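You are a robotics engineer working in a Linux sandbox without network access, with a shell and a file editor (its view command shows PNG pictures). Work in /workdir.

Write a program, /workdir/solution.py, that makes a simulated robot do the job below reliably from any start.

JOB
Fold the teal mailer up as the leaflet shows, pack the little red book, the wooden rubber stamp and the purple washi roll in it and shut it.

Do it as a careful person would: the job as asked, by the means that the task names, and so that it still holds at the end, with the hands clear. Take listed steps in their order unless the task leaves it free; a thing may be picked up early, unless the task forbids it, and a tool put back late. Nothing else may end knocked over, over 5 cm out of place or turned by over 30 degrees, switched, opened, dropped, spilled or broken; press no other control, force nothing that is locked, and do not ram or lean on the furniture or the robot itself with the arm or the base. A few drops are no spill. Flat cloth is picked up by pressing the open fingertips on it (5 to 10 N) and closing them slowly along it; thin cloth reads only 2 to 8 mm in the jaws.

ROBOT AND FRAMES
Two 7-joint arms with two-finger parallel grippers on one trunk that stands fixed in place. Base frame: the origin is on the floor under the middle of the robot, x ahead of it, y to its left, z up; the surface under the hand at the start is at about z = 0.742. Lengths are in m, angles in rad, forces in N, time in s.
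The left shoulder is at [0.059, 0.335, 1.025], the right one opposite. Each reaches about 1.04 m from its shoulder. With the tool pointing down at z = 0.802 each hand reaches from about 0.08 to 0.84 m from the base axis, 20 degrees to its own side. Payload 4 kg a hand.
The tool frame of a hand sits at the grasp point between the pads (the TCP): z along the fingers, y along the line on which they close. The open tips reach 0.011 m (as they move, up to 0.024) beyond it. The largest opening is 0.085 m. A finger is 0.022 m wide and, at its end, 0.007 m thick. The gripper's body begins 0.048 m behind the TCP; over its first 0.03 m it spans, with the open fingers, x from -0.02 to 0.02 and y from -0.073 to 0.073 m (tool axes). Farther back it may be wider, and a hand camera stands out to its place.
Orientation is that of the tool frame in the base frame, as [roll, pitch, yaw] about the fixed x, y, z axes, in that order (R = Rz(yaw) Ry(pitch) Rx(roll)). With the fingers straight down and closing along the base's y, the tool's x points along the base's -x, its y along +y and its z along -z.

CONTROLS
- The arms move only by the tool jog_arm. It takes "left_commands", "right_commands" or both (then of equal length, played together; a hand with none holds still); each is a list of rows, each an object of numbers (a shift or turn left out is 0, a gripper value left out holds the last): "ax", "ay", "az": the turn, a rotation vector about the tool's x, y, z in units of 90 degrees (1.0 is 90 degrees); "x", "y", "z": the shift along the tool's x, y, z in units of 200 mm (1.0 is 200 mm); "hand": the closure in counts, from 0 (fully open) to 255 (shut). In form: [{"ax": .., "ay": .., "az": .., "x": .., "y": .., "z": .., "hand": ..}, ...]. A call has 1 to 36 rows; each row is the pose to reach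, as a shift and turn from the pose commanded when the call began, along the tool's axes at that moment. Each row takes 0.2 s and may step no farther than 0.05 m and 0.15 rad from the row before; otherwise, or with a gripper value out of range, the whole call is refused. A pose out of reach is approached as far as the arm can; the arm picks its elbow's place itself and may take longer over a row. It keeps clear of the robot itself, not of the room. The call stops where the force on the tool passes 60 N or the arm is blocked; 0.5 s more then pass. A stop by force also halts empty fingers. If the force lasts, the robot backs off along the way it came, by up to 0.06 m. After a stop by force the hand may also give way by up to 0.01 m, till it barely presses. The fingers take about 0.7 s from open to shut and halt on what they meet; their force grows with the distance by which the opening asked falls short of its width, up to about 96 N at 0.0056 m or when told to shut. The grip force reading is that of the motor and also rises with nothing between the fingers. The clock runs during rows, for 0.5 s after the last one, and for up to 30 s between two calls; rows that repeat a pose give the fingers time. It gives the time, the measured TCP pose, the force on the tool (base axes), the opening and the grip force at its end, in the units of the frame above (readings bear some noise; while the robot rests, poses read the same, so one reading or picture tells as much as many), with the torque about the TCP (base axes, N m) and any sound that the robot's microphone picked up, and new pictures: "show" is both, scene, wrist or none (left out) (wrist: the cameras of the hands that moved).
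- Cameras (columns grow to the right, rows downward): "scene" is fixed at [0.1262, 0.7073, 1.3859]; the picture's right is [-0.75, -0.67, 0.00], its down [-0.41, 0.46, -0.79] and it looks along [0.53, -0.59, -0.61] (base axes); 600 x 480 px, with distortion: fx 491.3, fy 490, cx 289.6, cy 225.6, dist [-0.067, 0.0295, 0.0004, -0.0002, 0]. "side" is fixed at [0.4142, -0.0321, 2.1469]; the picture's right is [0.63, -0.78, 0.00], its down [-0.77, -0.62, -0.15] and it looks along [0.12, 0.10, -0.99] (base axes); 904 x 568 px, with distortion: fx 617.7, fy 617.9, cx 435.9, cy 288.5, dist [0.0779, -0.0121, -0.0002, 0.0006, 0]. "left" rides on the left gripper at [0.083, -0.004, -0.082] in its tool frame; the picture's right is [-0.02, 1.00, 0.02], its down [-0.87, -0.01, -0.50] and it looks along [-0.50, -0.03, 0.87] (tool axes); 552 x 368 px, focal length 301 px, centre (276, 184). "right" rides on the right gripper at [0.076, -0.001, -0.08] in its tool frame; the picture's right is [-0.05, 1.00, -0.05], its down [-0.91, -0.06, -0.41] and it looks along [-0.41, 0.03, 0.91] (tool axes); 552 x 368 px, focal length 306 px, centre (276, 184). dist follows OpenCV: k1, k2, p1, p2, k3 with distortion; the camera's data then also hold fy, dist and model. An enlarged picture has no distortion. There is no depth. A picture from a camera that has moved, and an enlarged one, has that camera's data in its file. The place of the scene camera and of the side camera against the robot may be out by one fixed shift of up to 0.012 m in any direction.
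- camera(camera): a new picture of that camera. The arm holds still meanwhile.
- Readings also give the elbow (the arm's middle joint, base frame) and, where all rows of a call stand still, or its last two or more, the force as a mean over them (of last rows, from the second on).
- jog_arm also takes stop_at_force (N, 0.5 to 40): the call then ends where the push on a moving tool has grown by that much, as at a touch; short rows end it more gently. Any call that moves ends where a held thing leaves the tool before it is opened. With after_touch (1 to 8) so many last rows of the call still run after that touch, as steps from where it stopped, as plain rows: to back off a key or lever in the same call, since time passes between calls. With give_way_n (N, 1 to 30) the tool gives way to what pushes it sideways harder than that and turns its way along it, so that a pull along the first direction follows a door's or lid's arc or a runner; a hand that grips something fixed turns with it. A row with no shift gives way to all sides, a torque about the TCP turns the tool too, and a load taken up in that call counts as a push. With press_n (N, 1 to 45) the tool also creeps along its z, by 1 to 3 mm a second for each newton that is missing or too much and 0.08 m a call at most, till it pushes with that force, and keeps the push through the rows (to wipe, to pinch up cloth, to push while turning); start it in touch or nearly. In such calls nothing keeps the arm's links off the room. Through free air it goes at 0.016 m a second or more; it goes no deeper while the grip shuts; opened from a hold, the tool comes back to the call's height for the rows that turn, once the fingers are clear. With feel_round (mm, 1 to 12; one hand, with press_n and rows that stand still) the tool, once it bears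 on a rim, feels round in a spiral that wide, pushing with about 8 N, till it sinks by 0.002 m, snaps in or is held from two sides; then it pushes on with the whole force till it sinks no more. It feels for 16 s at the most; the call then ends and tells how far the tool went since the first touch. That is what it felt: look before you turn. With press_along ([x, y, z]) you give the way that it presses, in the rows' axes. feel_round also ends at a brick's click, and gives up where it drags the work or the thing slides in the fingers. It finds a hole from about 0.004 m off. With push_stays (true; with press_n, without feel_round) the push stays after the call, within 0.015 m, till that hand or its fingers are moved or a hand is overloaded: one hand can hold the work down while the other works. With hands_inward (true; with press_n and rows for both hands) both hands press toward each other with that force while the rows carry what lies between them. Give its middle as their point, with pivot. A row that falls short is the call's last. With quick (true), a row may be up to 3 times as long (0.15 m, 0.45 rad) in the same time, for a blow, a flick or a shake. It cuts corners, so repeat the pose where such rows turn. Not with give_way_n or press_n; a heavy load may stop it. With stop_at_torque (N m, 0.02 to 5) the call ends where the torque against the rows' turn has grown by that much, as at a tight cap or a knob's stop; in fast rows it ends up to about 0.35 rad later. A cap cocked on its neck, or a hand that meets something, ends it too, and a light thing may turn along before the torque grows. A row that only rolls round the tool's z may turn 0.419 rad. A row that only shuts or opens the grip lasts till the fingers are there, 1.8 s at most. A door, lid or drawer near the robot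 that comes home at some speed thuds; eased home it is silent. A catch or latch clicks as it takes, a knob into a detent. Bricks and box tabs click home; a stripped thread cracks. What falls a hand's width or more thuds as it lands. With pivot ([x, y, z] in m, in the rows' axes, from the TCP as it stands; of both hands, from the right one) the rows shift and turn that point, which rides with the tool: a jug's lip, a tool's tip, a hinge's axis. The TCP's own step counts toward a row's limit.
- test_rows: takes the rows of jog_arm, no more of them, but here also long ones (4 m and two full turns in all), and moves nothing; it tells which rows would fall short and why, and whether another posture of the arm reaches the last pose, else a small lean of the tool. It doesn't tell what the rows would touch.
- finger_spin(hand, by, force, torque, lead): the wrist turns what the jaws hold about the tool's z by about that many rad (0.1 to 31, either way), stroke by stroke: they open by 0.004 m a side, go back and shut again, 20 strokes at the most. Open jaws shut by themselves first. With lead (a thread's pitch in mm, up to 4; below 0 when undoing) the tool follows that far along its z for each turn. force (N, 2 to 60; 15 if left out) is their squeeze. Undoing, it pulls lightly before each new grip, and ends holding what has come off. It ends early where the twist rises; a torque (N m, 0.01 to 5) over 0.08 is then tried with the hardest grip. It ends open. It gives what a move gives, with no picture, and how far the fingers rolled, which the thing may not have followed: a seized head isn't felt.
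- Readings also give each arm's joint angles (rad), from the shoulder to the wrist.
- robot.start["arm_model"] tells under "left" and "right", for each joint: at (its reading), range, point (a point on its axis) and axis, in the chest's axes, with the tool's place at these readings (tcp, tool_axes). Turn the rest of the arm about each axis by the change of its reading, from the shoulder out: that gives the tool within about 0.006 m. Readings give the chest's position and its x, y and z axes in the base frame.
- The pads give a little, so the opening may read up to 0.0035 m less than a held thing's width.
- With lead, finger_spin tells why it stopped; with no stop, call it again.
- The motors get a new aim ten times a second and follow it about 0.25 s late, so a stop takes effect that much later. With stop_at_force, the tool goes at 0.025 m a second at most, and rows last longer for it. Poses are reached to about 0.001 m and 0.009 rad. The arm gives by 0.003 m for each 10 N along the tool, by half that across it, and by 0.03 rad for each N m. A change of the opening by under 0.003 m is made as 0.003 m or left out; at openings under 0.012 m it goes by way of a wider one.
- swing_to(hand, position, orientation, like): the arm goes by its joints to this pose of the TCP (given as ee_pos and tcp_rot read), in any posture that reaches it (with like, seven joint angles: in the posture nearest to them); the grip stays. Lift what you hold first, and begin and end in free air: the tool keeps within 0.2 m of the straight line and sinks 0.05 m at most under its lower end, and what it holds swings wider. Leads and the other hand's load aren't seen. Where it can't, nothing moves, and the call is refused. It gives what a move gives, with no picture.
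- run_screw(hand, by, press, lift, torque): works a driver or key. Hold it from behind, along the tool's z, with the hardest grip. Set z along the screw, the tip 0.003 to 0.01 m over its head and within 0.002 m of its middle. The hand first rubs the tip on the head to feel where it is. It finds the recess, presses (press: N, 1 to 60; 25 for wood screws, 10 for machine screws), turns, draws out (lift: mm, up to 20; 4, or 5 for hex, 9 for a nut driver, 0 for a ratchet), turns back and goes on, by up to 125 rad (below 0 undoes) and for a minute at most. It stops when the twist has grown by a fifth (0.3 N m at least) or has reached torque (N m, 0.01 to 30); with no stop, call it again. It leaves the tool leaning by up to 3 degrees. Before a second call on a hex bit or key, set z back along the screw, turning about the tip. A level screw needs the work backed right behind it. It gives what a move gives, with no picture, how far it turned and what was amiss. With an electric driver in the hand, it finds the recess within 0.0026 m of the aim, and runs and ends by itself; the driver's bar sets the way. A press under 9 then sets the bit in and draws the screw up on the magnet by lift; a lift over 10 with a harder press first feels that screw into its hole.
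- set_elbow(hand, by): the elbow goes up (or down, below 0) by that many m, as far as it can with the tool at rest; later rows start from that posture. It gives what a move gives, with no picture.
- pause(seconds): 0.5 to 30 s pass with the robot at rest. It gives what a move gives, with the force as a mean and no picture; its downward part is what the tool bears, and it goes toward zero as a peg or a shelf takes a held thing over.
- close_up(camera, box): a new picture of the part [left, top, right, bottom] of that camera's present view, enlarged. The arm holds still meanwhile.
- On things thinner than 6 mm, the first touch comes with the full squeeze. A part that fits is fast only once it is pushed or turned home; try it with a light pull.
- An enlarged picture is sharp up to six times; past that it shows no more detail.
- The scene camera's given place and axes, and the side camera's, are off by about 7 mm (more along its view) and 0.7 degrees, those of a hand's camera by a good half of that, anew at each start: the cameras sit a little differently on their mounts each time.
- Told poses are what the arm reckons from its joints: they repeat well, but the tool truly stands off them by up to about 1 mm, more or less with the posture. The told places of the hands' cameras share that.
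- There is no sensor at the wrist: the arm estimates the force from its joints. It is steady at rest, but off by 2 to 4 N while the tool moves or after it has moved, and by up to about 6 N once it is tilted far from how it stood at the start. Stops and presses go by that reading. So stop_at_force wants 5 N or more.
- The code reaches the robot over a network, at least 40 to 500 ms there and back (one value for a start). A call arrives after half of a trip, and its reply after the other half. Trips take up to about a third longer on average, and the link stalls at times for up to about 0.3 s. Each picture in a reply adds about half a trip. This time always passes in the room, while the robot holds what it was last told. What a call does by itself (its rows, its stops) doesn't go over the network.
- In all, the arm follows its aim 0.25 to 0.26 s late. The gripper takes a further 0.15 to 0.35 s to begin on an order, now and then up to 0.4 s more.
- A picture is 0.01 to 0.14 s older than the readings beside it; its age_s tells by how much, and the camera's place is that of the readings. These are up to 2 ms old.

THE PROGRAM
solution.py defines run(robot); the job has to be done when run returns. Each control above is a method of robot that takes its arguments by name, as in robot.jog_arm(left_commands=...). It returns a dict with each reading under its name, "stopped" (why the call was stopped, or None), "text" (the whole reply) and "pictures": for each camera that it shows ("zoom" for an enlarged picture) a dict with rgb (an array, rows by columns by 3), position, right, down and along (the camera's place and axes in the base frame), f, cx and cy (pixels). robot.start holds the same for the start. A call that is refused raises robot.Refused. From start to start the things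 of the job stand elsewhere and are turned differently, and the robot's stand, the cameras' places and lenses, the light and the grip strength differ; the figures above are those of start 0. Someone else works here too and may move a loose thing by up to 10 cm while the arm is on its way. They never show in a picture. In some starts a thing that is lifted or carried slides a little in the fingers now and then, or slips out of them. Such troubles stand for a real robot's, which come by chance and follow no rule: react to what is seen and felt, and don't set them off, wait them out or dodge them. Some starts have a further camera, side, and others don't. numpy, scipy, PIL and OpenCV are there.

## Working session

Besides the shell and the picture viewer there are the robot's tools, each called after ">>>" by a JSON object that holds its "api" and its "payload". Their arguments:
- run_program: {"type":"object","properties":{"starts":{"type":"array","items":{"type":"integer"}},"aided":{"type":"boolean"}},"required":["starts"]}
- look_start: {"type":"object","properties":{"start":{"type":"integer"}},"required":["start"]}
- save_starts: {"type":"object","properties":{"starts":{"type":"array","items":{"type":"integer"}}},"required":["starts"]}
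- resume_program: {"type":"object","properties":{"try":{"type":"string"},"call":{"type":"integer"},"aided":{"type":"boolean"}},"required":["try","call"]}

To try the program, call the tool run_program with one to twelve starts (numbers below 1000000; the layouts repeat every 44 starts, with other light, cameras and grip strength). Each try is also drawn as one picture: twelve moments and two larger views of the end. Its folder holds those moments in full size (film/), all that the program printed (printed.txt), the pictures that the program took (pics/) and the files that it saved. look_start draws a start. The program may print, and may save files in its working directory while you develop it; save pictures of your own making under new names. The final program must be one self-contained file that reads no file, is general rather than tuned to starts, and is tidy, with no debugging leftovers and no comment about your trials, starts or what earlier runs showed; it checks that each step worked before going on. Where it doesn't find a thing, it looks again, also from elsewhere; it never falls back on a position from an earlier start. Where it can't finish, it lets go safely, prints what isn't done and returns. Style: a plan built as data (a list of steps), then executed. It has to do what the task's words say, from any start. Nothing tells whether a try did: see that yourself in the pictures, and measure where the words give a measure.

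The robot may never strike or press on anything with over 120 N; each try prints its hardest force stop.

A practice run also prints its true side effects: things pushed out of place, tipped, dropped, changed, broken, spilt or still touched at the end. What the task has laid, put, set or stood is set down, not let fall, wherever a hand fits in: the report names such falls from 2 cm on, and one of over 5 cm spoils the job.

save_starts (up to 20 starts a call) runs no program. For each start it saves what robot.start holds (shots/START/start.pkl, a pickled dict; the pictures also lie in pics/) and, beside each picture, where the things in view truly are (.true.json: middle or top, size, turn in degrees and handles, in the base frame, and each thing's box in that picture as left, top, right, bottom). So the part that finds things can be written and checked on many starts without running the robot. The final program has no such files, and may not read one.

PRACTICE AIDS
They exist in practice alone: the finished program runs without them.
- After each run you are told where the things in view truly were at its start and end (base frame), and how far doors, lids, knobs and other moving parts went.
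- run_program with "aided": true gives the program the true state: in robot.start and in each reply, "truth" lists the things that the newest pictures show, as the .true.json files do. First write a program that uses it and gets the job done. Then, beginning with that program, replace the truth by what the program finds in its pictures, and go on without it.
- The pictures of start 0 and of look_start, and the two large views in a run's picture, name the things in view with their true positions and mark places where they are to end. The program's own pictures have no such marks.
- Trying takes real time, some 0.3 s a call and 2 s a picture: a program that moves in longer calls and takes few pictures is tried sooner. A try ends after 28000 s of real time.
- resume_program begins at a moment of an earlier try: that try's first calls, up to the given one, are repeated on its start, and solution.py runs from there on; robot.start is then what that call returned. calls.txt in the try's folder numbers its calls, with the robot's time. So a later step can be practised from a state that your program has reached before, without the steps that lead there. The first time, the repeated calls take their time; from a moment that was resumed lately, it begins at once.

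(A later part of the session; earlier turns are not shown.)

```bash
cd /workdir && dev/l 16 26 | cut -c1-200
```

```text
# 026_start16
== 0 find the blank
0   LOOK moved(496.4 224.2 -5.1) 
== 1 turn the blank to face the robot
1 6s travel L(77.6 164.5 18.6) e(-0.3 0.6 -0.2) F(-1 -1 -0) w0.0 R(-78.5 -162.9 18.9) e(-0.5 1.1 0.1) F(0 1 0) w0.0
2 11s square_up L(-20.3 183.3 54.8) e(-0.8 -0.0 0.7) F(-0 -1 0) w0.0 R(-25.5 -175.5 54.8) e(-0.1 0.3 0.7) F(-1 -1 -2) w0.0
5   LOOK moved(-20.2 -4.2 24.1) 
== 2 raise the front wall
6 17s travel L(37.3 12.6 16.1) e(-0.6 0.7 0.2) F(-0 -0 -0) w0.0 R(-117.6 -29.1 18.4) e(0.0 0.9 0.6) F(-0 -0 0) w44.8
7 19s hold_down L(37.8 12.8 7.7) e(-0.2 1.0 10.8) F(-5 4 24) w0.0
8 20s hold_down L(37.8 12.9 7.7) e(-0.3 1.1 14.5) F(-7 5 32) w0.0
11   LOOK moved(0.0 -0.0 -0.0) 
12 23s lift_by_edge lF(-7 5 32) R(-114.1 -29.8 3.4) e(-1.5 0.2 1.4) F(-2 -0 3) w44.8
13 25s lift_by_edge lF(-7 5 32) R(-109.1 -29.5 3.2) e(-3.4 0.5 1.2) F(-6 -1 4) w45.2
14 26s lift_by_edge lF(-4 4 31) R(-107.3 -29.5 3.0) e(-5.7 0.6 1.0) F(-10 -2 5) w45.2
15 28s lift_by_edge lF(-3 4 31) R(-105.6 -29.7 3.1) e(-5.9 0.3 1.1) F(-11 -3 5) w45.2
16 34s lift_by_edge lF(-2 4 30) R(-110.9 -29.6 62.7) e(-0.9 0.4 0.5) F(1 0 -1) w44.8
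19   LOOK moved(4.4 -0.0 0.7) front=25
20 42s raise_front lF(-1 4 30) R(9.9 -38.2 42.9) e(-2.8 4.0 8.3) F(-5 3 8) w45.2
21 44s crease_down lF(-1 4 30) R(12.6 -38.2 39.3) e(-2.6 4.0 9.2) F(-6 1 9) w45.2
22 46s crease_down lF(-0 4 29) R(14.8 -38.0 35.7) e(-2.4 4.2 10.2) F(-7 1 10) w45.2
23 48s crease_down lF(-1 4 30) R(18.3 -38.2 29.1) e(-0.6 4.0 8.4) F(-3 3 9) w45.2
24 51s crease_down lF(-0 3 29) R(19.1 -38.1 27.5) e(-1.1 4.1 11.7) F(-6 1 13) w45.2
25 53s crease_down lF(-0 3 29) R(19.6 -38.3 26.6) e(-1.2 3.9 15.7) F(-8 0 18) w45.6
26 59s crease_down lF(-0 3 29) R(19.8 -38.2 26.6) e(-1.1 4.0 15.7) F(-8 0 18) w45.6
29   LOOK moved(1.0 -0.8 0.7) front=161 lfe=-78 rfe=-78
30 64s raise_front lF(-1 3 30) R(-68.1 -35.4 55.0) e(-0.5 -0.3 0.0) F(0 0 -0) w44.8
33   LOOK moved(0.2 -0.1 0.0) front=96 lfe=-44 rfe=-44
== 3 raise the back wall
34 67s let_go L(31.9 12.9 22.9) e(-0.7 0.8 0.0) F(-0 0 -1) w0.0
35 76s travel L(220.5 99.0 99.7) e(-0.4 0.6 -0.1) F(0 -0 0) w43.7 R(-15.3 5.3 101.6) e(-0.3 0.3 1.6) F(0 -1 -1) w0.0
36 78s travel L(220.1 99.1 18.1) e(-0.8 0.7 0.5) F(0 -1 0) w43.7 R(-15.9 5.8 15.0) e(-0.8 0.8 1.3) F(1 -1 -0) w0.0
37 80s hold_down R(-14.4 6.4 4.8) e(0.5 1.3 8.0) F(-2 -3 10) w0.0
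38 81s hold_down R(-14.0 6.7 4.5) e(0.9 1.5 16.7) F(-5 -5 20) w0.0
39 82s hold_down R(-14.0 6.7 4.4) e(0.9 1.5 19.3) F(-6 -6 25) w0.0
42   LOOK moved(-1.7 1.1 -0.0) front=96 lfe=-44 rfe=-44
43 86s lift_by_edge L(216.0 97.5 2.8) e(-0.3 0.8 1.0) F(1 0 1) w43.7 rF(-5 -6 25)
44 87s lift_by_edge L(213.4 96.8 3.0) e(2.2 1.7 1.2) F(6 1 -1) w44.1 rF(-6 -6 25)
45 93s lift_by_edge L(223.7 105.0 80.4) e(-0.5 0.2 -0.5) F(-1 1 0) w43.7 rF(-5 -6 25)
48   LOOK moved(0.4 0.0 -0.2) front=96 back=9 lid=-2 lfe=-44 rfe=-44
49 103s raise_back L(15.6 103.9 161.7) e(-0.6 0.4 1.0) F(1 0 2) w43.7 rF(-5 -6 25)
50 105s raise_back L(15.6 104.0 161.6) e(-0.6 0.4 0.9) F(1 0 2) w43.7 rF(-5 -6 25)
53   LOOK moved(-0.2 0.7 0.4) front=96 back=87 lid=19 lfe=-44 lw=5 rfe=-44
54 109s raise_back L(158.1 100.8 162.6) e(-1.1 -0.4 0.2) F(-0 -0 -0) w43.7 rF(-5 -5 24)
57   LOOK moved(0.0 0.0 0.0) front=96 back=42 lid=9 lfe=-44 rfe=-44
== 4 raise the back wall
58 112s let_go R(-14.3 3.5 20.6) e(-0.7 0.2 1.2) F(0 -1 -0) w0.0
59 121s travel L(268.1 120.4 118.8) e(-0.1 0.9 -0.0) F(-1 1 1) w0.0 R(-0.4 -165.8 99.7) e(0.1 0.8 0.1) F(-1 1 0) w67.6
60 123s travel L(271.6 120.3 117.3) e(0.1 0.3 -0.3) F(-1 1 1) w0.0 R(0.4 -171.3 16.4) e(0.4 0.7 0.6) F(-1 0 1) w70.7
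61 124s hold_down R(0.7 -171.2 8.1) e(0.7 0.8 9.2) F(-5 -1 15) w71.1
62 126s hold_down R(1.6 -170.9 7.8) e(1.7 1.2 15.1) F(-5 -2 22) w71.1
65   LOOK moved(0.0 -0.9 0.3) front=96 back=41 lid=8 lfe=-44? rfe=-44
66 133s overfold_back L(26.8 11.0 53.0) e(-0.4 1.0 0.1) F(0 -1 1) w0.0 rF(-5 -2 23)
67 137s crease_down L(17.9 10.6 46.7) e(0.9 0.6 1.9) F(2 0 2) w0.0 rF(-4 -2 23)
68 139s crease_down L(15.3 10.9 44.3) e(1.8 0.9 3.4) F(3 0 5) w0.0 rF(-4 -2 23)
69 141s crease_down L(13.1 10.6 41.8) e(2.9 0.5 5.2) F(4 1 8) w0.0 rF(-4 -2 23)
70 144s crease_down L(11.1 10.7 39.6) e(3.9 0.7 7.5) F(5 1 12) w0.0 rF(-4 -2 23)
71 146s crease_down L(9.8 10.9 37.6) e(5.0 1.0 10.2) F(4 2 19) w0.0 rF(-4 -2 23)
72 148s crease_down L(8.0 10.9 35.4) e(5.3 1.0 13.4) F(4 3 26) w0.0 rF(-4 -2 22)
73 150s crease_down L(7.1 10.9 33.4) e(6.0 1.0 16.9) F(4 3 32) w0.0 rF(-4 -1 22)
74 152s crease_down L(5.9 10.9 32.0) e(4.9 0.9 15.5) F(3 4 30) w0.0 rF(-4 -1 22)
75 154s crease_down L(4.2 10.9 28.3) e(4.3 0.9 17.6) F(0 4 35) w0.0 rF(-4 -1 22)
76 155s crease_down L(2.8 10.7 24.8) e(3.1 0.7 14.1) F(0 3 28) w0.0 rF(-4 -2 22)
77 157s crease_down L(1.8 10.6 21.8) e(2.7 0.7 16.9) F(-1 3 35) w0.0 rF(-4 -1 22)
78 164s crease_down L(1.7 10.5 21.4) e(2.6 0.6 16.5) F(-1 3 34) w0.0 rF(-4 -1 22)
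81   LOOK moved(-0.9 0.6 0.2) front=82 back=163 lid=-26 lfe=-44? lbe=-79 rfe=-44 rbe=-79
82 169s overfold_back L(160.4 10.1 211.9) e(-0.4 0.1 0.2) F(-1 -0 -0) w0.0 rF(-5 -1 23)
83 171s let_go R(-0.3 -170.8 23.0) e(0.2 0.9 0.2) F(-0 0 -2) w70.3
   ! stopped in row 3 (right hand): the held thing left the tool
84 172s let_go R(-0.1 -171.9 23.2) e(0.4 -0.1 0.4) F(-0 1 -1) w70.3
87   LOOK moved(-0.1 -0.5 -0.2) front=82 back=99 lid=-9 lfe=-44? lbe=-79? rfe=-44 rbe=-45
== 5 take hold of the front wall
88 177s travel_round R(-67.7 -41.6 45.7) e(0.0 0.3 0.6) F(-0 0 2) w44.5
89 182s hold_front_wall R(-59.9 -42.3 45.8) e(-0.1 -0.4 0.8) F(-1 1 0) w2.7
90 183s hold_front_wall R(-58.8 -41.6 45.9) e(0.9 0.3 4.9) F(-2 -1 8) w2.7
93   LOOK moved(1.6 1.5 -0.0) front=89 back=96 lid=-9 lfe=-44 lbe=-79? rfe=-44 rbe=-45
== 6 draw the mailer out
94 186s draw_out R(-60.4 -42.6 45.7) e(0.8 0.8 4.8) F(1 -2 9) w2.7
97   LOOK moved(0.4 -1.1 -0.3) front=89 back=93 lid=-9 lfe=-44 lbe=-79? rfe=-44 rbe=-45
== 7 fold the left ears in
98 194s travel_round L(45.2 195.0 27.9) e(-0.1 0.2 0.8) F(0 -0 0) w0.0
101   LOOK moved(-0.0 0.1 0.0) front=89 back=92 lid=-10 lfe=-44? lbe=-45 rfe=-44 rbe=-45?
102 204s fold_ear L(37.2 58.4 27.9) e(-0.3 -0.2 0.9) F(-2 -0 -1) w0.0
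103 208s fold_ear L(42.2 56.2 28.3) e(-0.7 0.2 1.3) F(-2 -1 -1) w0.0
106   LOOK moved(1.3 -0.4 -0.4) front=88 back=81 lid=-10 lfe=-44 lbe=166 rfe=-44 rbe=-45?
107 213s fold_ear L(24.9 180.4 27.8) e(-0.6 0.8 0.8) F(-1 -1 1) w0.0
110   LOOK moved(-1.7 0.5 0.4) front=89 back=82 lid=-10? lfe=-44 lbe=97 rfe=-44 rbe=-45?
111 223s fold_ear L(-26.8 69.9 27.5) e(-0.6 0.4 0.5) F(0 1 -1) w0.0
112 229s fold_ear L(-43.2 56.2 27.9) e(-0.5 0.2 0.9) F(3 -1 0) w0.0 rF(-2 1 8)
115   LOOK moved(-1.3 0.8 0.5) front=89 back=82 lid=-10? lfe=172 lbe=96 rfe=-44 rbe=-38
116 234s fold_ear L(-26.1 180.0 27.9) e(0.2 0.0 0.8) F(-2 -2 -0) w0.0
119   LOOK moved(1.5 -0.9 -0.5) front=89 back=82 lid=-10? lfe=101 lbe=96 rfe=-44 rbe=-38
== 8 change hands
120 241s travel_round L(-59.9 42.0 45.5) e(-0.2 0.0 0.6) F(-0 -0 1) w43.7 rF(-2 -5 23)
121 245s hold_front_wall L(-60.0 41.5 46.0) e(-0.3 -0.5 1.1) F(-3 -4 1) w2.7 rF(0 3 10)
122 248s hold_front_wall R(-59.6 -42.3 46.4) e(1.6 0.4 4.8) F(-0 1 0) w30.0
123 249s hold_front_wall L(-58.7 41.1 45.8) e(0.9 -0.8 4.9) F(-2 1 11) w2.7
126   LOOK moved(1.8 -0.3 0.0) front=89 back=82 lid=-11 lfe=101 lbe=96 rfe=-44 rbe=-38
== 9 fold the right ears in
127 256s travel_round R(45.0 -194.6 27.1) e(-0.4 0.3 -0.0) F(1 -1 1) w0.0
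130   LOOK moved(-0.3 0.7 -0.1) front=89 back=82 lid=-11? lfe=101 lbe=96 rfe=-44? rbe=-38
131 266s fold_ear lF(1 1 8) R(37.2 -58.5 27.0) e(-0.5 0.1 -0.0) F(-1 -1 1) w0.0
132 271s fold_ear lF(2 -2 11) R(42.4 -55.9 27.4) e(-0.6 0.1 0.4) F(-1 -1 1) w0.0
135   LOOK moved(1.4 0.8 0.4) front=89 back=73 lid=-11 lfe=100 lbe=96 rfe=-44 rbe=160
136 276s fold_ear lF(-0 1 9) R(25.3 -179.6 27.3) e(-0.1 -0.1 0.3) F(1 0 0) w0.0
139   LOOK moved(-1.3 -0.4 -0.3) front=89 back=75 lid=-11? lfe=100 lbe=96 rfe=-44 rbe=94
140 286s fold_ear lF(-1 -1 12) R(-26.5 -69.5 27.3) e(-0.5 0.0 0.3) F(1 -1 -0) w0.0
141 291s fold_ear R(-43.0 -56.5 27.5) e(-0.3 -0.5 0.5) F(0 0 1) w0.0
144   LOOK moved(-1.1 -0.6 -0.4) front=89 back=79 lid=-11? lfe=100 lbe=96 rfe=172 rbe=94
145 296s fold_ear lF(-1 -2 10) R(-26.6 -179.6 27.3) e(-0.5 0.4 0.3) F(-1 2 1) w0.0
148   LOOK moved(1.1 0.6 0.4) front=89 back=80 lid=-11? lfe=100 lbe=96 rfe=101 rbe=94
== 10 set the back wall upright
149 302s travel_round lF(1 3 13) R(106.6 -191.7 132.2) e(-0.4 0.3 0.2) F(-0 -1 -0) w45.6
152   LOOK moved(-0.7 0.2 -0.1) front=89 back=80 lid=-12 lfe=100 lbe=96 rfe=101 rbe=94
153 307s square_back_wall lF(-2 6 28) R(52.4 -132.1 149.1) e(-1.0 -0.1 0.3) F(1 1 -2) w45.6
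154 309s square_back_wall lF(0 -0 11) R(73.7 -191.7 144.9) e(0.0 0.3 -0.1) F(-1 2 -0) w45.6
157   LOOK moved(0.0 0.0 0.0) front=89 back=90 lid=-11 lfe=100 lbe=96 rfe=101 rbe=94
== 11 raise the right outer wall
158 315s travel_round lF(-2 -1 13) R(0.2 -234.6 18.8) e(0.1 0.6 0.9) F(1 1 -1) w45.6
161   LOOK moved(0.1 -0.1 0.1) front=89 back=88 lid=-11? lfe=100 lbe=96 rfe=101 rbe=94
162 319s lift_by_edge R(0.3 -231.0 3.1) e(0.3 -0.6 1.0) F(-2 -4 4) w45.6
163 320s lift_by_edge R(-0.4 -226.1 3.1) e(-0.4 -0.3 1.0) F(-1 -4 2) w45.6
164 321s lift_by_edge lF(-1 -0 9) R(0.8 -224.0 3.1) e(0.8 -2.3 1.0) F(-1 -6 1) w45.6
165 322s lift_by_edge lF(-1 5 8) R(0.8 -222.9 3.1) e(0.8 -3.5 1.0) F(-1 -8 1) w45.6
166 324s lift_by_edge lF(0 7 6) R(1.3 -221.7 3.1) e(1.3 -4.3 1.0) F(-1 -9 3) w46.0
167 329s lift_by_edge R(-0.9 -233.7 72.3) e(-0.9 0.2 0.7) F(1 1 1) w45.6
170   LOOK moved(-0.4 0.1 -0.0) front=89 back=86 lid=-11? lfe=100 lbe=96 rfe=101 rbe=94?
171 339s raise_side lF(1 2 10) R(-0.6 -74.0 143.6) e(-0.6 0.0 0.4) F(1 -1 -1) w45.6
172 341s raise_side lF(-0 2 13) R(-0.7 -74.0 143.6) e(-0.7 -0.1 0.4) F(-0 -1 0) w45.6
175   LOOK moved(0.2 0.0 0.2) front=89 back=86? lid=-12 lfe=100 lbe=96 rfe=101 rbe=93 ro=81 rt=17 ri=5
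176 345s raise_side lF(-0 4 14) R(-0.5 -180.8 145.9) e(-0.4 -0.2 0.5) F(-1 -0 -1) w45.6
179   LOOK moved(-0.2 -0.0 -0.2) front=89 back=84 lid=-12? lfe=100 lbe=96 rfe=101 rbe=93? ro=42 rt=11
== 12 roll the right inner wall in
180 349s roll_side R(-21.0 -277.2 115.4) e(-1.0 -0.0 0.4) F(0 2 -1) w75.6
181 355s roll_side lF(-1 1 8) R(-19.9 -70.3 70.9) e(-0.7 0.3 1.1) F(2 1 2) w62.3
184   LOOK moved(-0.7 -0.7 -0.1) front=89 back=83 lid=-12? lfe=100 lbe=96 rfe=101 rbe=93 ro=90 rt=76 ri=10
185 362s roll_side lF(-1 1 8) R(-20.6 -81.3 30.6) e(-0.7 0.4 0.8) F(1 -0 3) w36.1
188   LOOK moved(0.9 0.7 0.3) front=89 back=86 lid=-12? lfe=100 lbe=96 rfe=91 rbe=89 ro=89 rt=98 ri=51
189 368s roll_side lF(-1 -2 13) R(-19.5 -94.0 29.0) e(0.4 1.0 6.4) F(-2 0 10) w9.5
192   LOOK moved(1.1 1.4 0.3) front=89 back=86 lid=-12? lfe=100 lbe=96 rfe=90 rbe=90 ro=90 rt=75 ri=105
193 373s roll_side lF(-0 -0 8) R(-21.9 -95.6 29.9) e(-0.2 0.8 6.1) F(0 0 -1) w35.0
194 374s roll_side lF(-0 0 8) R(-22.0 -96.3 104.5) e(-0.3 0.1 0.7) F(0 0 -1) w35.0
197   LOOK moved(-1.9 -1.3 -0.5) front=89 back=88 lid=-12? lfe=100 lbe=96 rfe=90 rbe=90 ro=90 rt=80 ri=99
== 13 change hands
198 382s travel_round lF(-0 -2 8) R(-59.7 -42.0 46.0) e(-0.0 0.1 1.1) F(-0 0 -0) w44.1
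199 386s hold_front_wall R(-60.1 -42.0 45.5) e(-0.4 -0.0 0.6) F(-1 0 -1) w2.7
200 390s hold_front_wall L(-61.5 42.0 44.6) e(-1.7 0.8 3.1) F(0 0 1) w30.0
201 391s hold_front_wall R(-58.9 -40.6 45.1) e(0.7 1.3 4.2) F(-1 -0 6) w2.7
204   LOOK moved(1.1 0.4 -0.1) front=89 back=88 lid=-12? lfe=100 lbe=96 rfe=90 rbe=90 ro=90 rt=80 ri=99
== 14 raise the left outer wall
205 398s travel_round L(-0.1 235.2 18.0) e(-0.1 0.0 0.1) F(0 -0 1) w46.0
208   LOOK moved(-0.4 0.3 -0.0) front=89 back=88 lid=-12? lfe=100 lbe=96? rfe=90 rbe=90 ro=90 rt=80 ri=99
209 402s lift_by_edge L(0.4 230.9 2.9) e(0.4 0.7 0.8) F(-0 1 3) w46.0
210 403s lift_by_edge L(-0.5 226.1 3.1) e(-0.5 0.3 1.0) F(0 -0 1) w46.0
211 404s lift_by_edge L(0.3 223.0 3.2) e(0.3 2.8 1.0) F(1 3 1) w46.4 rF(1 -2 7)
212 405s lift_by_edge L(1.3 221.7 3.4) e(1.2 3.8 1.2) F(1 6 0) w46.4 rF(-0 -3 9)
213 411s lift_by_edge L(-0.1 234.5 72.3) e(-0.1 0.1 0.5) F(-1 -0 -0) w46.0 rF(-0 -1 9)
216   LOOK moved(0.4 -0.3 0.0) front=89 back=88 lid=-12? lfe=100 lbe=96? rfe=90 rbe=90 ro=90 rt=80 ri=99
217 421s raise_side L(-0.3 74.2 144.2) e(-0.2 0.3 0.9) F(-1 1 0) w46.0
218 423s raise_side L(-0.2 74.2 144.2) e(-0.1 0.3 0.9) F(-1 1 0) w46.0
221   LOOK moved(-0.1 0.4 0.2) front=89 back=88 lid=-12 lfe=100 lbe=96 rfe=90 rbe=90 ro=90 rt=80 ri=99
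222 427s raise_side L(-0.0 181.5 146.6) e(-0.1 1.0 1.1) F(-0 -0 -2) w46.0 rF(-1 2 7)
225   LOOK moved(-0.1 0.0 -0.2) front=89 back=88 lid=-12 lfe=100 lbe=96? lo=45? rfe=90 rbe=90 ro=90 rt=80 ri=99
== 15 roll the left inner wall in
226 431s roll_side L(-20.2 271.5 121.9) e(-0.1 0.3 0.6) F(-1 0 0) w75.2
227 437s roll_side L(-20.0 71.6 70.7) e(-0.7 0.9 0.7) F(0 -0 0) w63.1
230   LOOK moved(-0.1 -0.1 -0.0) front=89 back=88 lid=-12? lfe=100 lbe=96 rfe=90 rbe=90 ro=90 rt=80 ri=99
231 445s roll_side L(-20.6 82.4 30.6) e(-0.6 0.6 0.9) F(0 -0 -0) w35.7
234   LOOK moved(0.2 -0.2 -0.2) front=89 back=88 lid=-12? lfe=100 lbe=96 rfe=90 rbe=90 ro=90 rt=80 ri=99
235 451s roll_side L(-20.8 95.8 23.4) e(-0.8 0.7 0.8) F(-1 0 0) w8.0
238   LOOK moved(-0.1 0.4 0.3) front=89 back=88 lid=-12? lfe=92 lbe=96 rfe=90 rbe=90 ro=90 rt=80 ri=99
239 455s roll_side L(-20.5 95.5 24.8) e(-0.9 0.7 0.9) F(-1 0 0) w35.3
240 456s roll_side L(-20.5 95.4 105.2) e(-0.9 0.6 1.3) F(1 0 -0) w35.3
243   LOOK moved(0.2 -0.2 -0.3) front=89 back=88 lid=-12? lfe=92 lbe=96 lt=90? li=90? rfe=90 rbe=90 ro=90 rt=80 ri=99
```

```bash
cd /workdir && for r in 025 026 028; do for d in runs/${r}_*; do echo "# $d"; awk '/^== 2/{p=1} /^== 4/{p=0} p' $d/log.txt | grep -E "lift_by_edge|take_edge|LOOK" | sed 's/ z-\?0 tilt 0//; s/[lr]F([^)]*)//; s/ [lr]fe=[-0-9?]*//g' | awk '/LOOK/{if(prev ~ /edge/ ) print; prev=$0; next} {print; prev=$0}' | cut -c1-110; done; done
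```

```text
# runs/025_start10
12 32s lift_by_edge  R(-114.1 -29.9 2.8) e(-1.4 0.0 0.9) F(-4 1 4) w44.8
13 34s lift_by_edge  R(-108.4 -30.5 2.8) e(-2.6 -0.5 0.9) F(-6 -1 4) w45.2
14 35s lift_by_edge  R(-105.7 -30.2 2.7) e(-5.5 -0.2 0.7) F(-9 -1 5) w45.5
15 36s lift_by_edge  R(-103.4 -30.2 2.7) e(-6.0 -0.2 0.7) F(-11 -3 5) w45.5
16 37s lift_by_edge  R(-102.3 -30.0 2.5) e(-6.9 0.1 0.4) F(-13 -2 6) w46.1
17 43s lift_by_edge  R(-106.2 -30.5 61.8) e(-0.3 -0.5 0.2) F(1 -1 0) w44.8
20   LOOK moved(7.6 1.1 0.7) front=25
44 90s lift_by_edge L(216.0 97.0 3.1) e(-0.2 0.3 1.3) F(0 -0 2) w43.9 
45 92s lift_by_edge L(213.3 95.9 3.2) e(2.0 0.9 1.4) F(5 1 2) w44.5 
46 92s lift_by_edge L(213.2 95.8 3.2) e(3.8 1.5 1.4) F(7 1 1) w44.5 
47 98s lift_by_edge L(221.5 104.0 80.4) e(-0.9 -0.0 0.0) F(-2 -0 2) w43.9 
50   LOOK moved(0.1 0.2 0.1) front=96 back=9 lid=-2
# runs/025_start16
12 23s lift_by_edge  R(-114.0 -29.4 3.6) e(-1.4 0.5 1.6) F(-2 0 3) w44.8
13 25s lift_by_edge  R(-109.2 -29.5 3.2) e(-3.4 0.4 1.2) F(-6 -1 4) w45.2
14 26s lift_by_edge  R(-107.9 -29.6 3.0) e(-6.1 0.4 1.0) F(-10 -2 5) w45.2
15 34s lift_by_edge  R(-112.5 -29.5 61.8) e(-0.2 0.4 -0.4) F(1 -1 0) w44.8
18   LOOK moved(3.2 -0.5 0.6) front=25
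42 85s lift_by_edge L(216.0 97.3 2.8) e(-0.2 0.6 0.8) F(1 1 2) w45.2 
43 86s lift_by_edge L(212.5 96.4 3.0) e(1.3 1.4 0.9) F(6 2 0) w45.6 
44 87s lift_by_edge L(212.4 96.4 3.5) e(2.9 2.1 1.4) F(8 2 0) w45.6 
45 93s lift_by_edge L(221.6 104.2 80.7) e(-0.7 0.1 -0.0) F(-1 1 0) w45.2 
48   LOOK moved(0.2 -0.1 0.2) front=96 back=9 lid=-2
# runs/025_start17
# runs/025_start18
12 23s lift_by_edge  R(-113.5 -29.7 3.3) e(-0.9 0.3 1.4) F(1 -0 -0) w44.7
13 24s lift_by_edge  R(-108.8 -30.1 2.6) e(-3.1 -0.1 0.6) F(-3 -3 -1) w45.2
14 25s lift_by_edge  R(-107.3 -30.0 2.3) e(-5.7 0.0 0.3) F(-7 -3 2) w45.5
15 26s lift_by_edge  R(-107.1 -30.1 2.3) e(-7.4 -0.1 0.2) F(-9 -3 2) w46.0
16 33s lift_by_edge  R(-110.4 -29.7 61.3) e(-0.2 0.3 0.1) F(1 -0 -0) w44.7
19   LOOK moved(3.5 -0.2 0.2) front=26
42 76s lift_by_edge L(215.7 96.7 2.6) e(-0.5 -0.0 0.5) F(-1 0 -0) w45.5 
43 78s lift_by_edge L(212.7 96.0 3.4) e(1.4 1.0 1.3) F(3 1 -2) w46.0 
44 78s lift_by_edge L(212.4 96.0 3.7) e(3.0 1.6 1.5) F(5 2 -2) w46.3 
45 84s lift_by_edge L(222.0 104.9 81.4) e(-0.4 0.8 0.6) F(-2 -0 -1) w45.5 
48   LOOK moved(0.1 0.4 -0.0) front=96 back=9 lid=-2
# runs/025_start2
17 36s lift_by_edge  R(-113.2 -30.3 2.7) e(-0.5 -0.3 0.8) F(-2 1 0) w45.2
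18 38s lift_by_edge  R(-108.7 -29.7 2.5) e(-2.9 0.4 0.5) F(-4 -1 2) w45.6
19 39s lift_by_edge  R(-106.3 -29.5 2.4) e(-5.9 0.6 0.2) F(-9 -2 4) w46.7
20 40s lift_by_edge  R(-105.4 -29.6 2.4) e(-7.0 0.4 0.3) F(-10 -1 3) w46.7
21 46s lift_by_edge  R(-109.0 -30.2 61.1) e(-0.1 -0.2 -0.4) F(1 1 -0) w44.9
24   LOOK moved(4.0 0.4 0.8) front=25
48 94s lift_by_edge L(216.4 96.5 3.3) e(0.1 -0.3 1.2) F(-1 -0 1) w46.1 
49 96s lift_by_edge L(212.7 95.7 3.4) e(1.4 0.6 1.3) F(2 0 0) w46.4 
50 96s lift_by_edge L(212.4 95.6 3.5) e(3.3 1.3 1.3) F(4 1 -0) w46.7 
51 102s lift_by_edge L(221.7 103.7 80.6) e(-0.4 -0.3 -0.1) F(-2 1 0) w45.6 
54   LOOK moved(0.1 0.2 0.1) front=96 back=9 lid=-2
# runs/025_start5
# runs/026_start10
12 32s lift_by_edge  R(-114.1 -29.9 2.8) e(-1.4 0.0 0.9) F(-4 1 4) w44.8
13 34s lift_by_edge  R(-108.4 -30.5 2.8) e(-2.6 -0.5 0.9) F(-6 -1 4) w45.2
14 35s lift_by_edge  R(-105.7 -30.2 2.7) e(-5.5 -0.2 0.7) F(-9 -1 5) w45.5
15 36s lift_by_edge  R(-103.4 -30.2 2.7) e(-6.0 -0.2 0.7) F(-11 -3 6) w45.5
16 37s lift_by_edge  R(-102.1 -30.1 2.5) e(-6.7 -0.1 0.5) F(-13 -2 6) w45.5
17 43s lift_by_edge  R(-106.4 -30.1 62.0) e(-0.5 -0.1 0.3) F(1 -1 0) w44.8
20   LOOK moved(7.6 1.1 0.7) front=25
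44 91s lift_by_edge L(216.3 96.8 3.1) e(-0.1 0.1 1.4) F(-0 -0 2) w43.9 
45 92s lift_by_edge L(213.2 96.0 3.0) e(1.9 1.1 1.2) F(3 1 -0) w44.5 
46 93s lift_by_edge L(213.0 96.1 3.0) e(3.7 1.9 1.2) F(5 0 -0) w44.5 
47 99s lift_by_edge L(221.9 103.9 80.2) e(-0.4 -0.1 -0.1) F(-2 -2 2) w43.9 
50   LOOK moved(0.1 0.2 -0.1) front=96 back=9 lid=-2
# runs/026_start16
12 23s lift_by_edge  R(-114.1 -29.8 3.4) e(-1.5 0.2 1.4) F(-2 -0 3) w44.8
13 25s lift_by_edge  R(-109.1 -29.5 3.2) e(-3.4 0.5 1.2) F(-6 -1 4) w45.2
14 26s lift_by_edge  R(-107.3 -29.5 3.0) e(-5.7 0.6 1.0) F(-10 -2 5) w45.2
15 28s lift_by_edge  R(-105.6 -29.7 3.1) e(-5.9 0.3 1.1) F(-11 -3 5) w45.2
16 34s lift_by_edge  R(-110.9 -29.6 62.7) e(-0.9 0.4 0.5) F(1 0 -1) w44.8
19   LOOK moved(4.4 -0.0 0.7) front=25
43 86s lift_by_edge L(216.0 97.5 2.8) e(-0.3 0.8 1.0) F(1 0 1) w43.7 
44 87s lift_by_edge L(213.4 96.8 3.0) e(2.2 1.7 1.2) F(6 1 -1) w44.1 
45 93s lift_by_edge L(223.7 105.0 80.4) e(-0.5 0.2 -0.5) F(-1 1 0) w43.7 
48   LOOK moved(0.4 0.0 -0.2) front=96 back=9 lid=-2
# runs/026_start17
12 32s lift_by_edge  R(-114.0 -29.9 3.0) e(-1.3 0.1 1.1) F(-3 -1 2) w44.8
13 33s lift_by_edge  R(-109.5 -29.3 2.7) e(-3.6 0.7 0.7) F(-6 -1 4) w45.2
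14 34s lift_by_edge  R(-108.7 -29.5 2.4) e(-8.1 0.6 0.4) F(-12 -2 6) w45.5
15 41s lift_by_edge  R(-112.3 -30.6 60.8) e(-1.0 -0.6 -0.0) F(-1 -1 -1) w44.8
18   LOOK moved(0.0 0.0 0.0) front=26
41 88s lift_by_edge L(216.4 97.1 2.9) e(0.1 0.3 1.1) F(3 -0 2) w43.9 
42 89s lift_by_edge L(213.6 95.7 2.6) e(2.3 0.7 0.8) F(6 2 1) w43.9 
43 90s lift_by_edge L(213.5 95.5 2.7) e(4.0 1.3 0.9) F(9 1 0) w43.9 
44 96s lift_by_edge L(221.8 103.9 79.7) e(-0.6 -0.1 -0.5) F(0 -1 0) w43.6 
47   LOOK moved(0.0 0.0 0.0) front=97 back=9 lid=-2
# runs/026_start5
11 19s lift_by_edge  R(-113.2 -30.1 3.3) e(-0.3 -0.0 1.3) F(-4 1 5) w45.4
12 20s lift_by_edge  R(-108.9 -29.6 3.1) e(-3.0 0.5 1.0) F(-9 -0 5) w45.7
13 21s lift_by_edge  R(-108.5 -29.6 2.9) e(-5.8 0.5 0.7) F(-13 -1 7) w46.4
14 27s lift_by_edge  R(-112.9 -30.2 62.2) e(0.1 -0.3 0.1) F(-1 -0 0) w44.6
17   LOOK moved(0.0 0.0 0.0) front=26
40 67s lift_by_edge L(216.0 96.6 3.4) e(-0.3 -0.2 1.3) F(1 1 3) w45.7 
41 68s lift_by_edge L(212.1 95.0 3.1) e(0.8 -0.1 1.0) F(4 1 2) w46.1 
42 69s lift_by_edge L(211.8 94.8 3.1) e(2.7 0.5 0.9) F(7 1 1) w46.4 
43 75s lift_by_edge L(221.5 103.9 80.8) e(-0.5 -0.1 -0.3) F(-1 -0 1) w45.7 
46   LOOK moved(0.2 -0.1 0.0) front=96 back=9 lid=-2
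# runs/028_start10
12 32s take_edge  R(-113.6 -38.3 2.9) e(-1.0 -0.3 1.0) F(-4 2 4) w44.8
13 34s take_edge  R(-108.6 -38.0 2.8) e(-2.9 0.1 0.9) F(-7 -1 4) w45.2 g2
14 35s take_edge  R(-106.3 -38.1 3.0) e(-4.8 -0.0 1.0) F(-9 -2 6) w45.5 g5
15 36s take_edge  R(-105.1 -38.2 2.8) e(-6.0 -0.1 0.8) F(-10 -2 6) w45.5 g5
16 37s take_edge  R(-103.3 -38.2 2.8) e(-6.2 -0.1 0.8) F(-12 -2 6) w45.5 g6
26   LOOK moved(12.1 1.9 2.4) front=160
40 84s take_edge L(216.8 96.7 3.3) e(0.5 0.0 1.4) F(0 -1 3) w43.9 
41 85s take_edge L(213.6 95.8 3.4) e(1.5 0.6 1.5) F(3 0 2) w44.5 g2 
42 86s take_edge L(213.3 95.8 3.3) e(3.0 1.2 1.4) F(5 1 2) w44.5 g3 
47   LOOK moved(0.2 0.6 0.6) lid=9
# runs/028_start16
12 23s take_edge  R(-113.6 -37.2 3.3) e(-0.9 0.8 1.3) F(-2 -0 3) w44.8
13 25s take_edge  R(-109.0 -37.9 3.2) e(-3.2 0.1 1.2) F(-6 -1 4) w45.2 g2
14 26s take_edge  R(-107.8 -37.9 3.0) e(-5.1 0.1 1.0) F(-9 -2 5) w45.2 g4
24   LOOK moved(8.5 0.2 1.9) front=161
37 76s take_edge L(216.1 97.2 3.0) e(-0.2 0.5 0.9) F(2 1 2) w45.6 
38 77s take_edge L(212.4 96.4 3.2) e(0.4 1.2 1.1) F(4 1 1) w45.6 
39 78s take_edge L(212.3 96.3 3.1) e(2.7 2.0 1.0) F(7 1 -0) w46.0 g3 
44   LOOK moved(-0.6 0.2 0.1) lid=10
# runs/028_start17
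12 32s take_edge  R(-114.3 -38.2 2.9) e(-1.6 -0.2 0.9) F(-4 -1 3) w45.2
13 33s take_edge  R(-109.6 -37.4 2.8) e(-3.7 0.6 0.8) F(-6 -2 3) w45.2 g3
14 34s take_edge  R(-108.7 -37.5 2.5) e(-8.1 0.6 0.5) F(-13 -2 6) w45.5 g6
24   LOOK moved(4.0 0.0 0.6) 
37 80s take_edge L(216.1 96.6 3.1) e(-0.2 -0.2 1.3) F(2 0 1) w43.9 
38 81s take_edge L(213.6 95.7 3.1) e(1.5 0.4 1.3) F(6 -0 0) w43.9 g3 
43   LOOK moved(0.2 -0.1 -0.0) 
```

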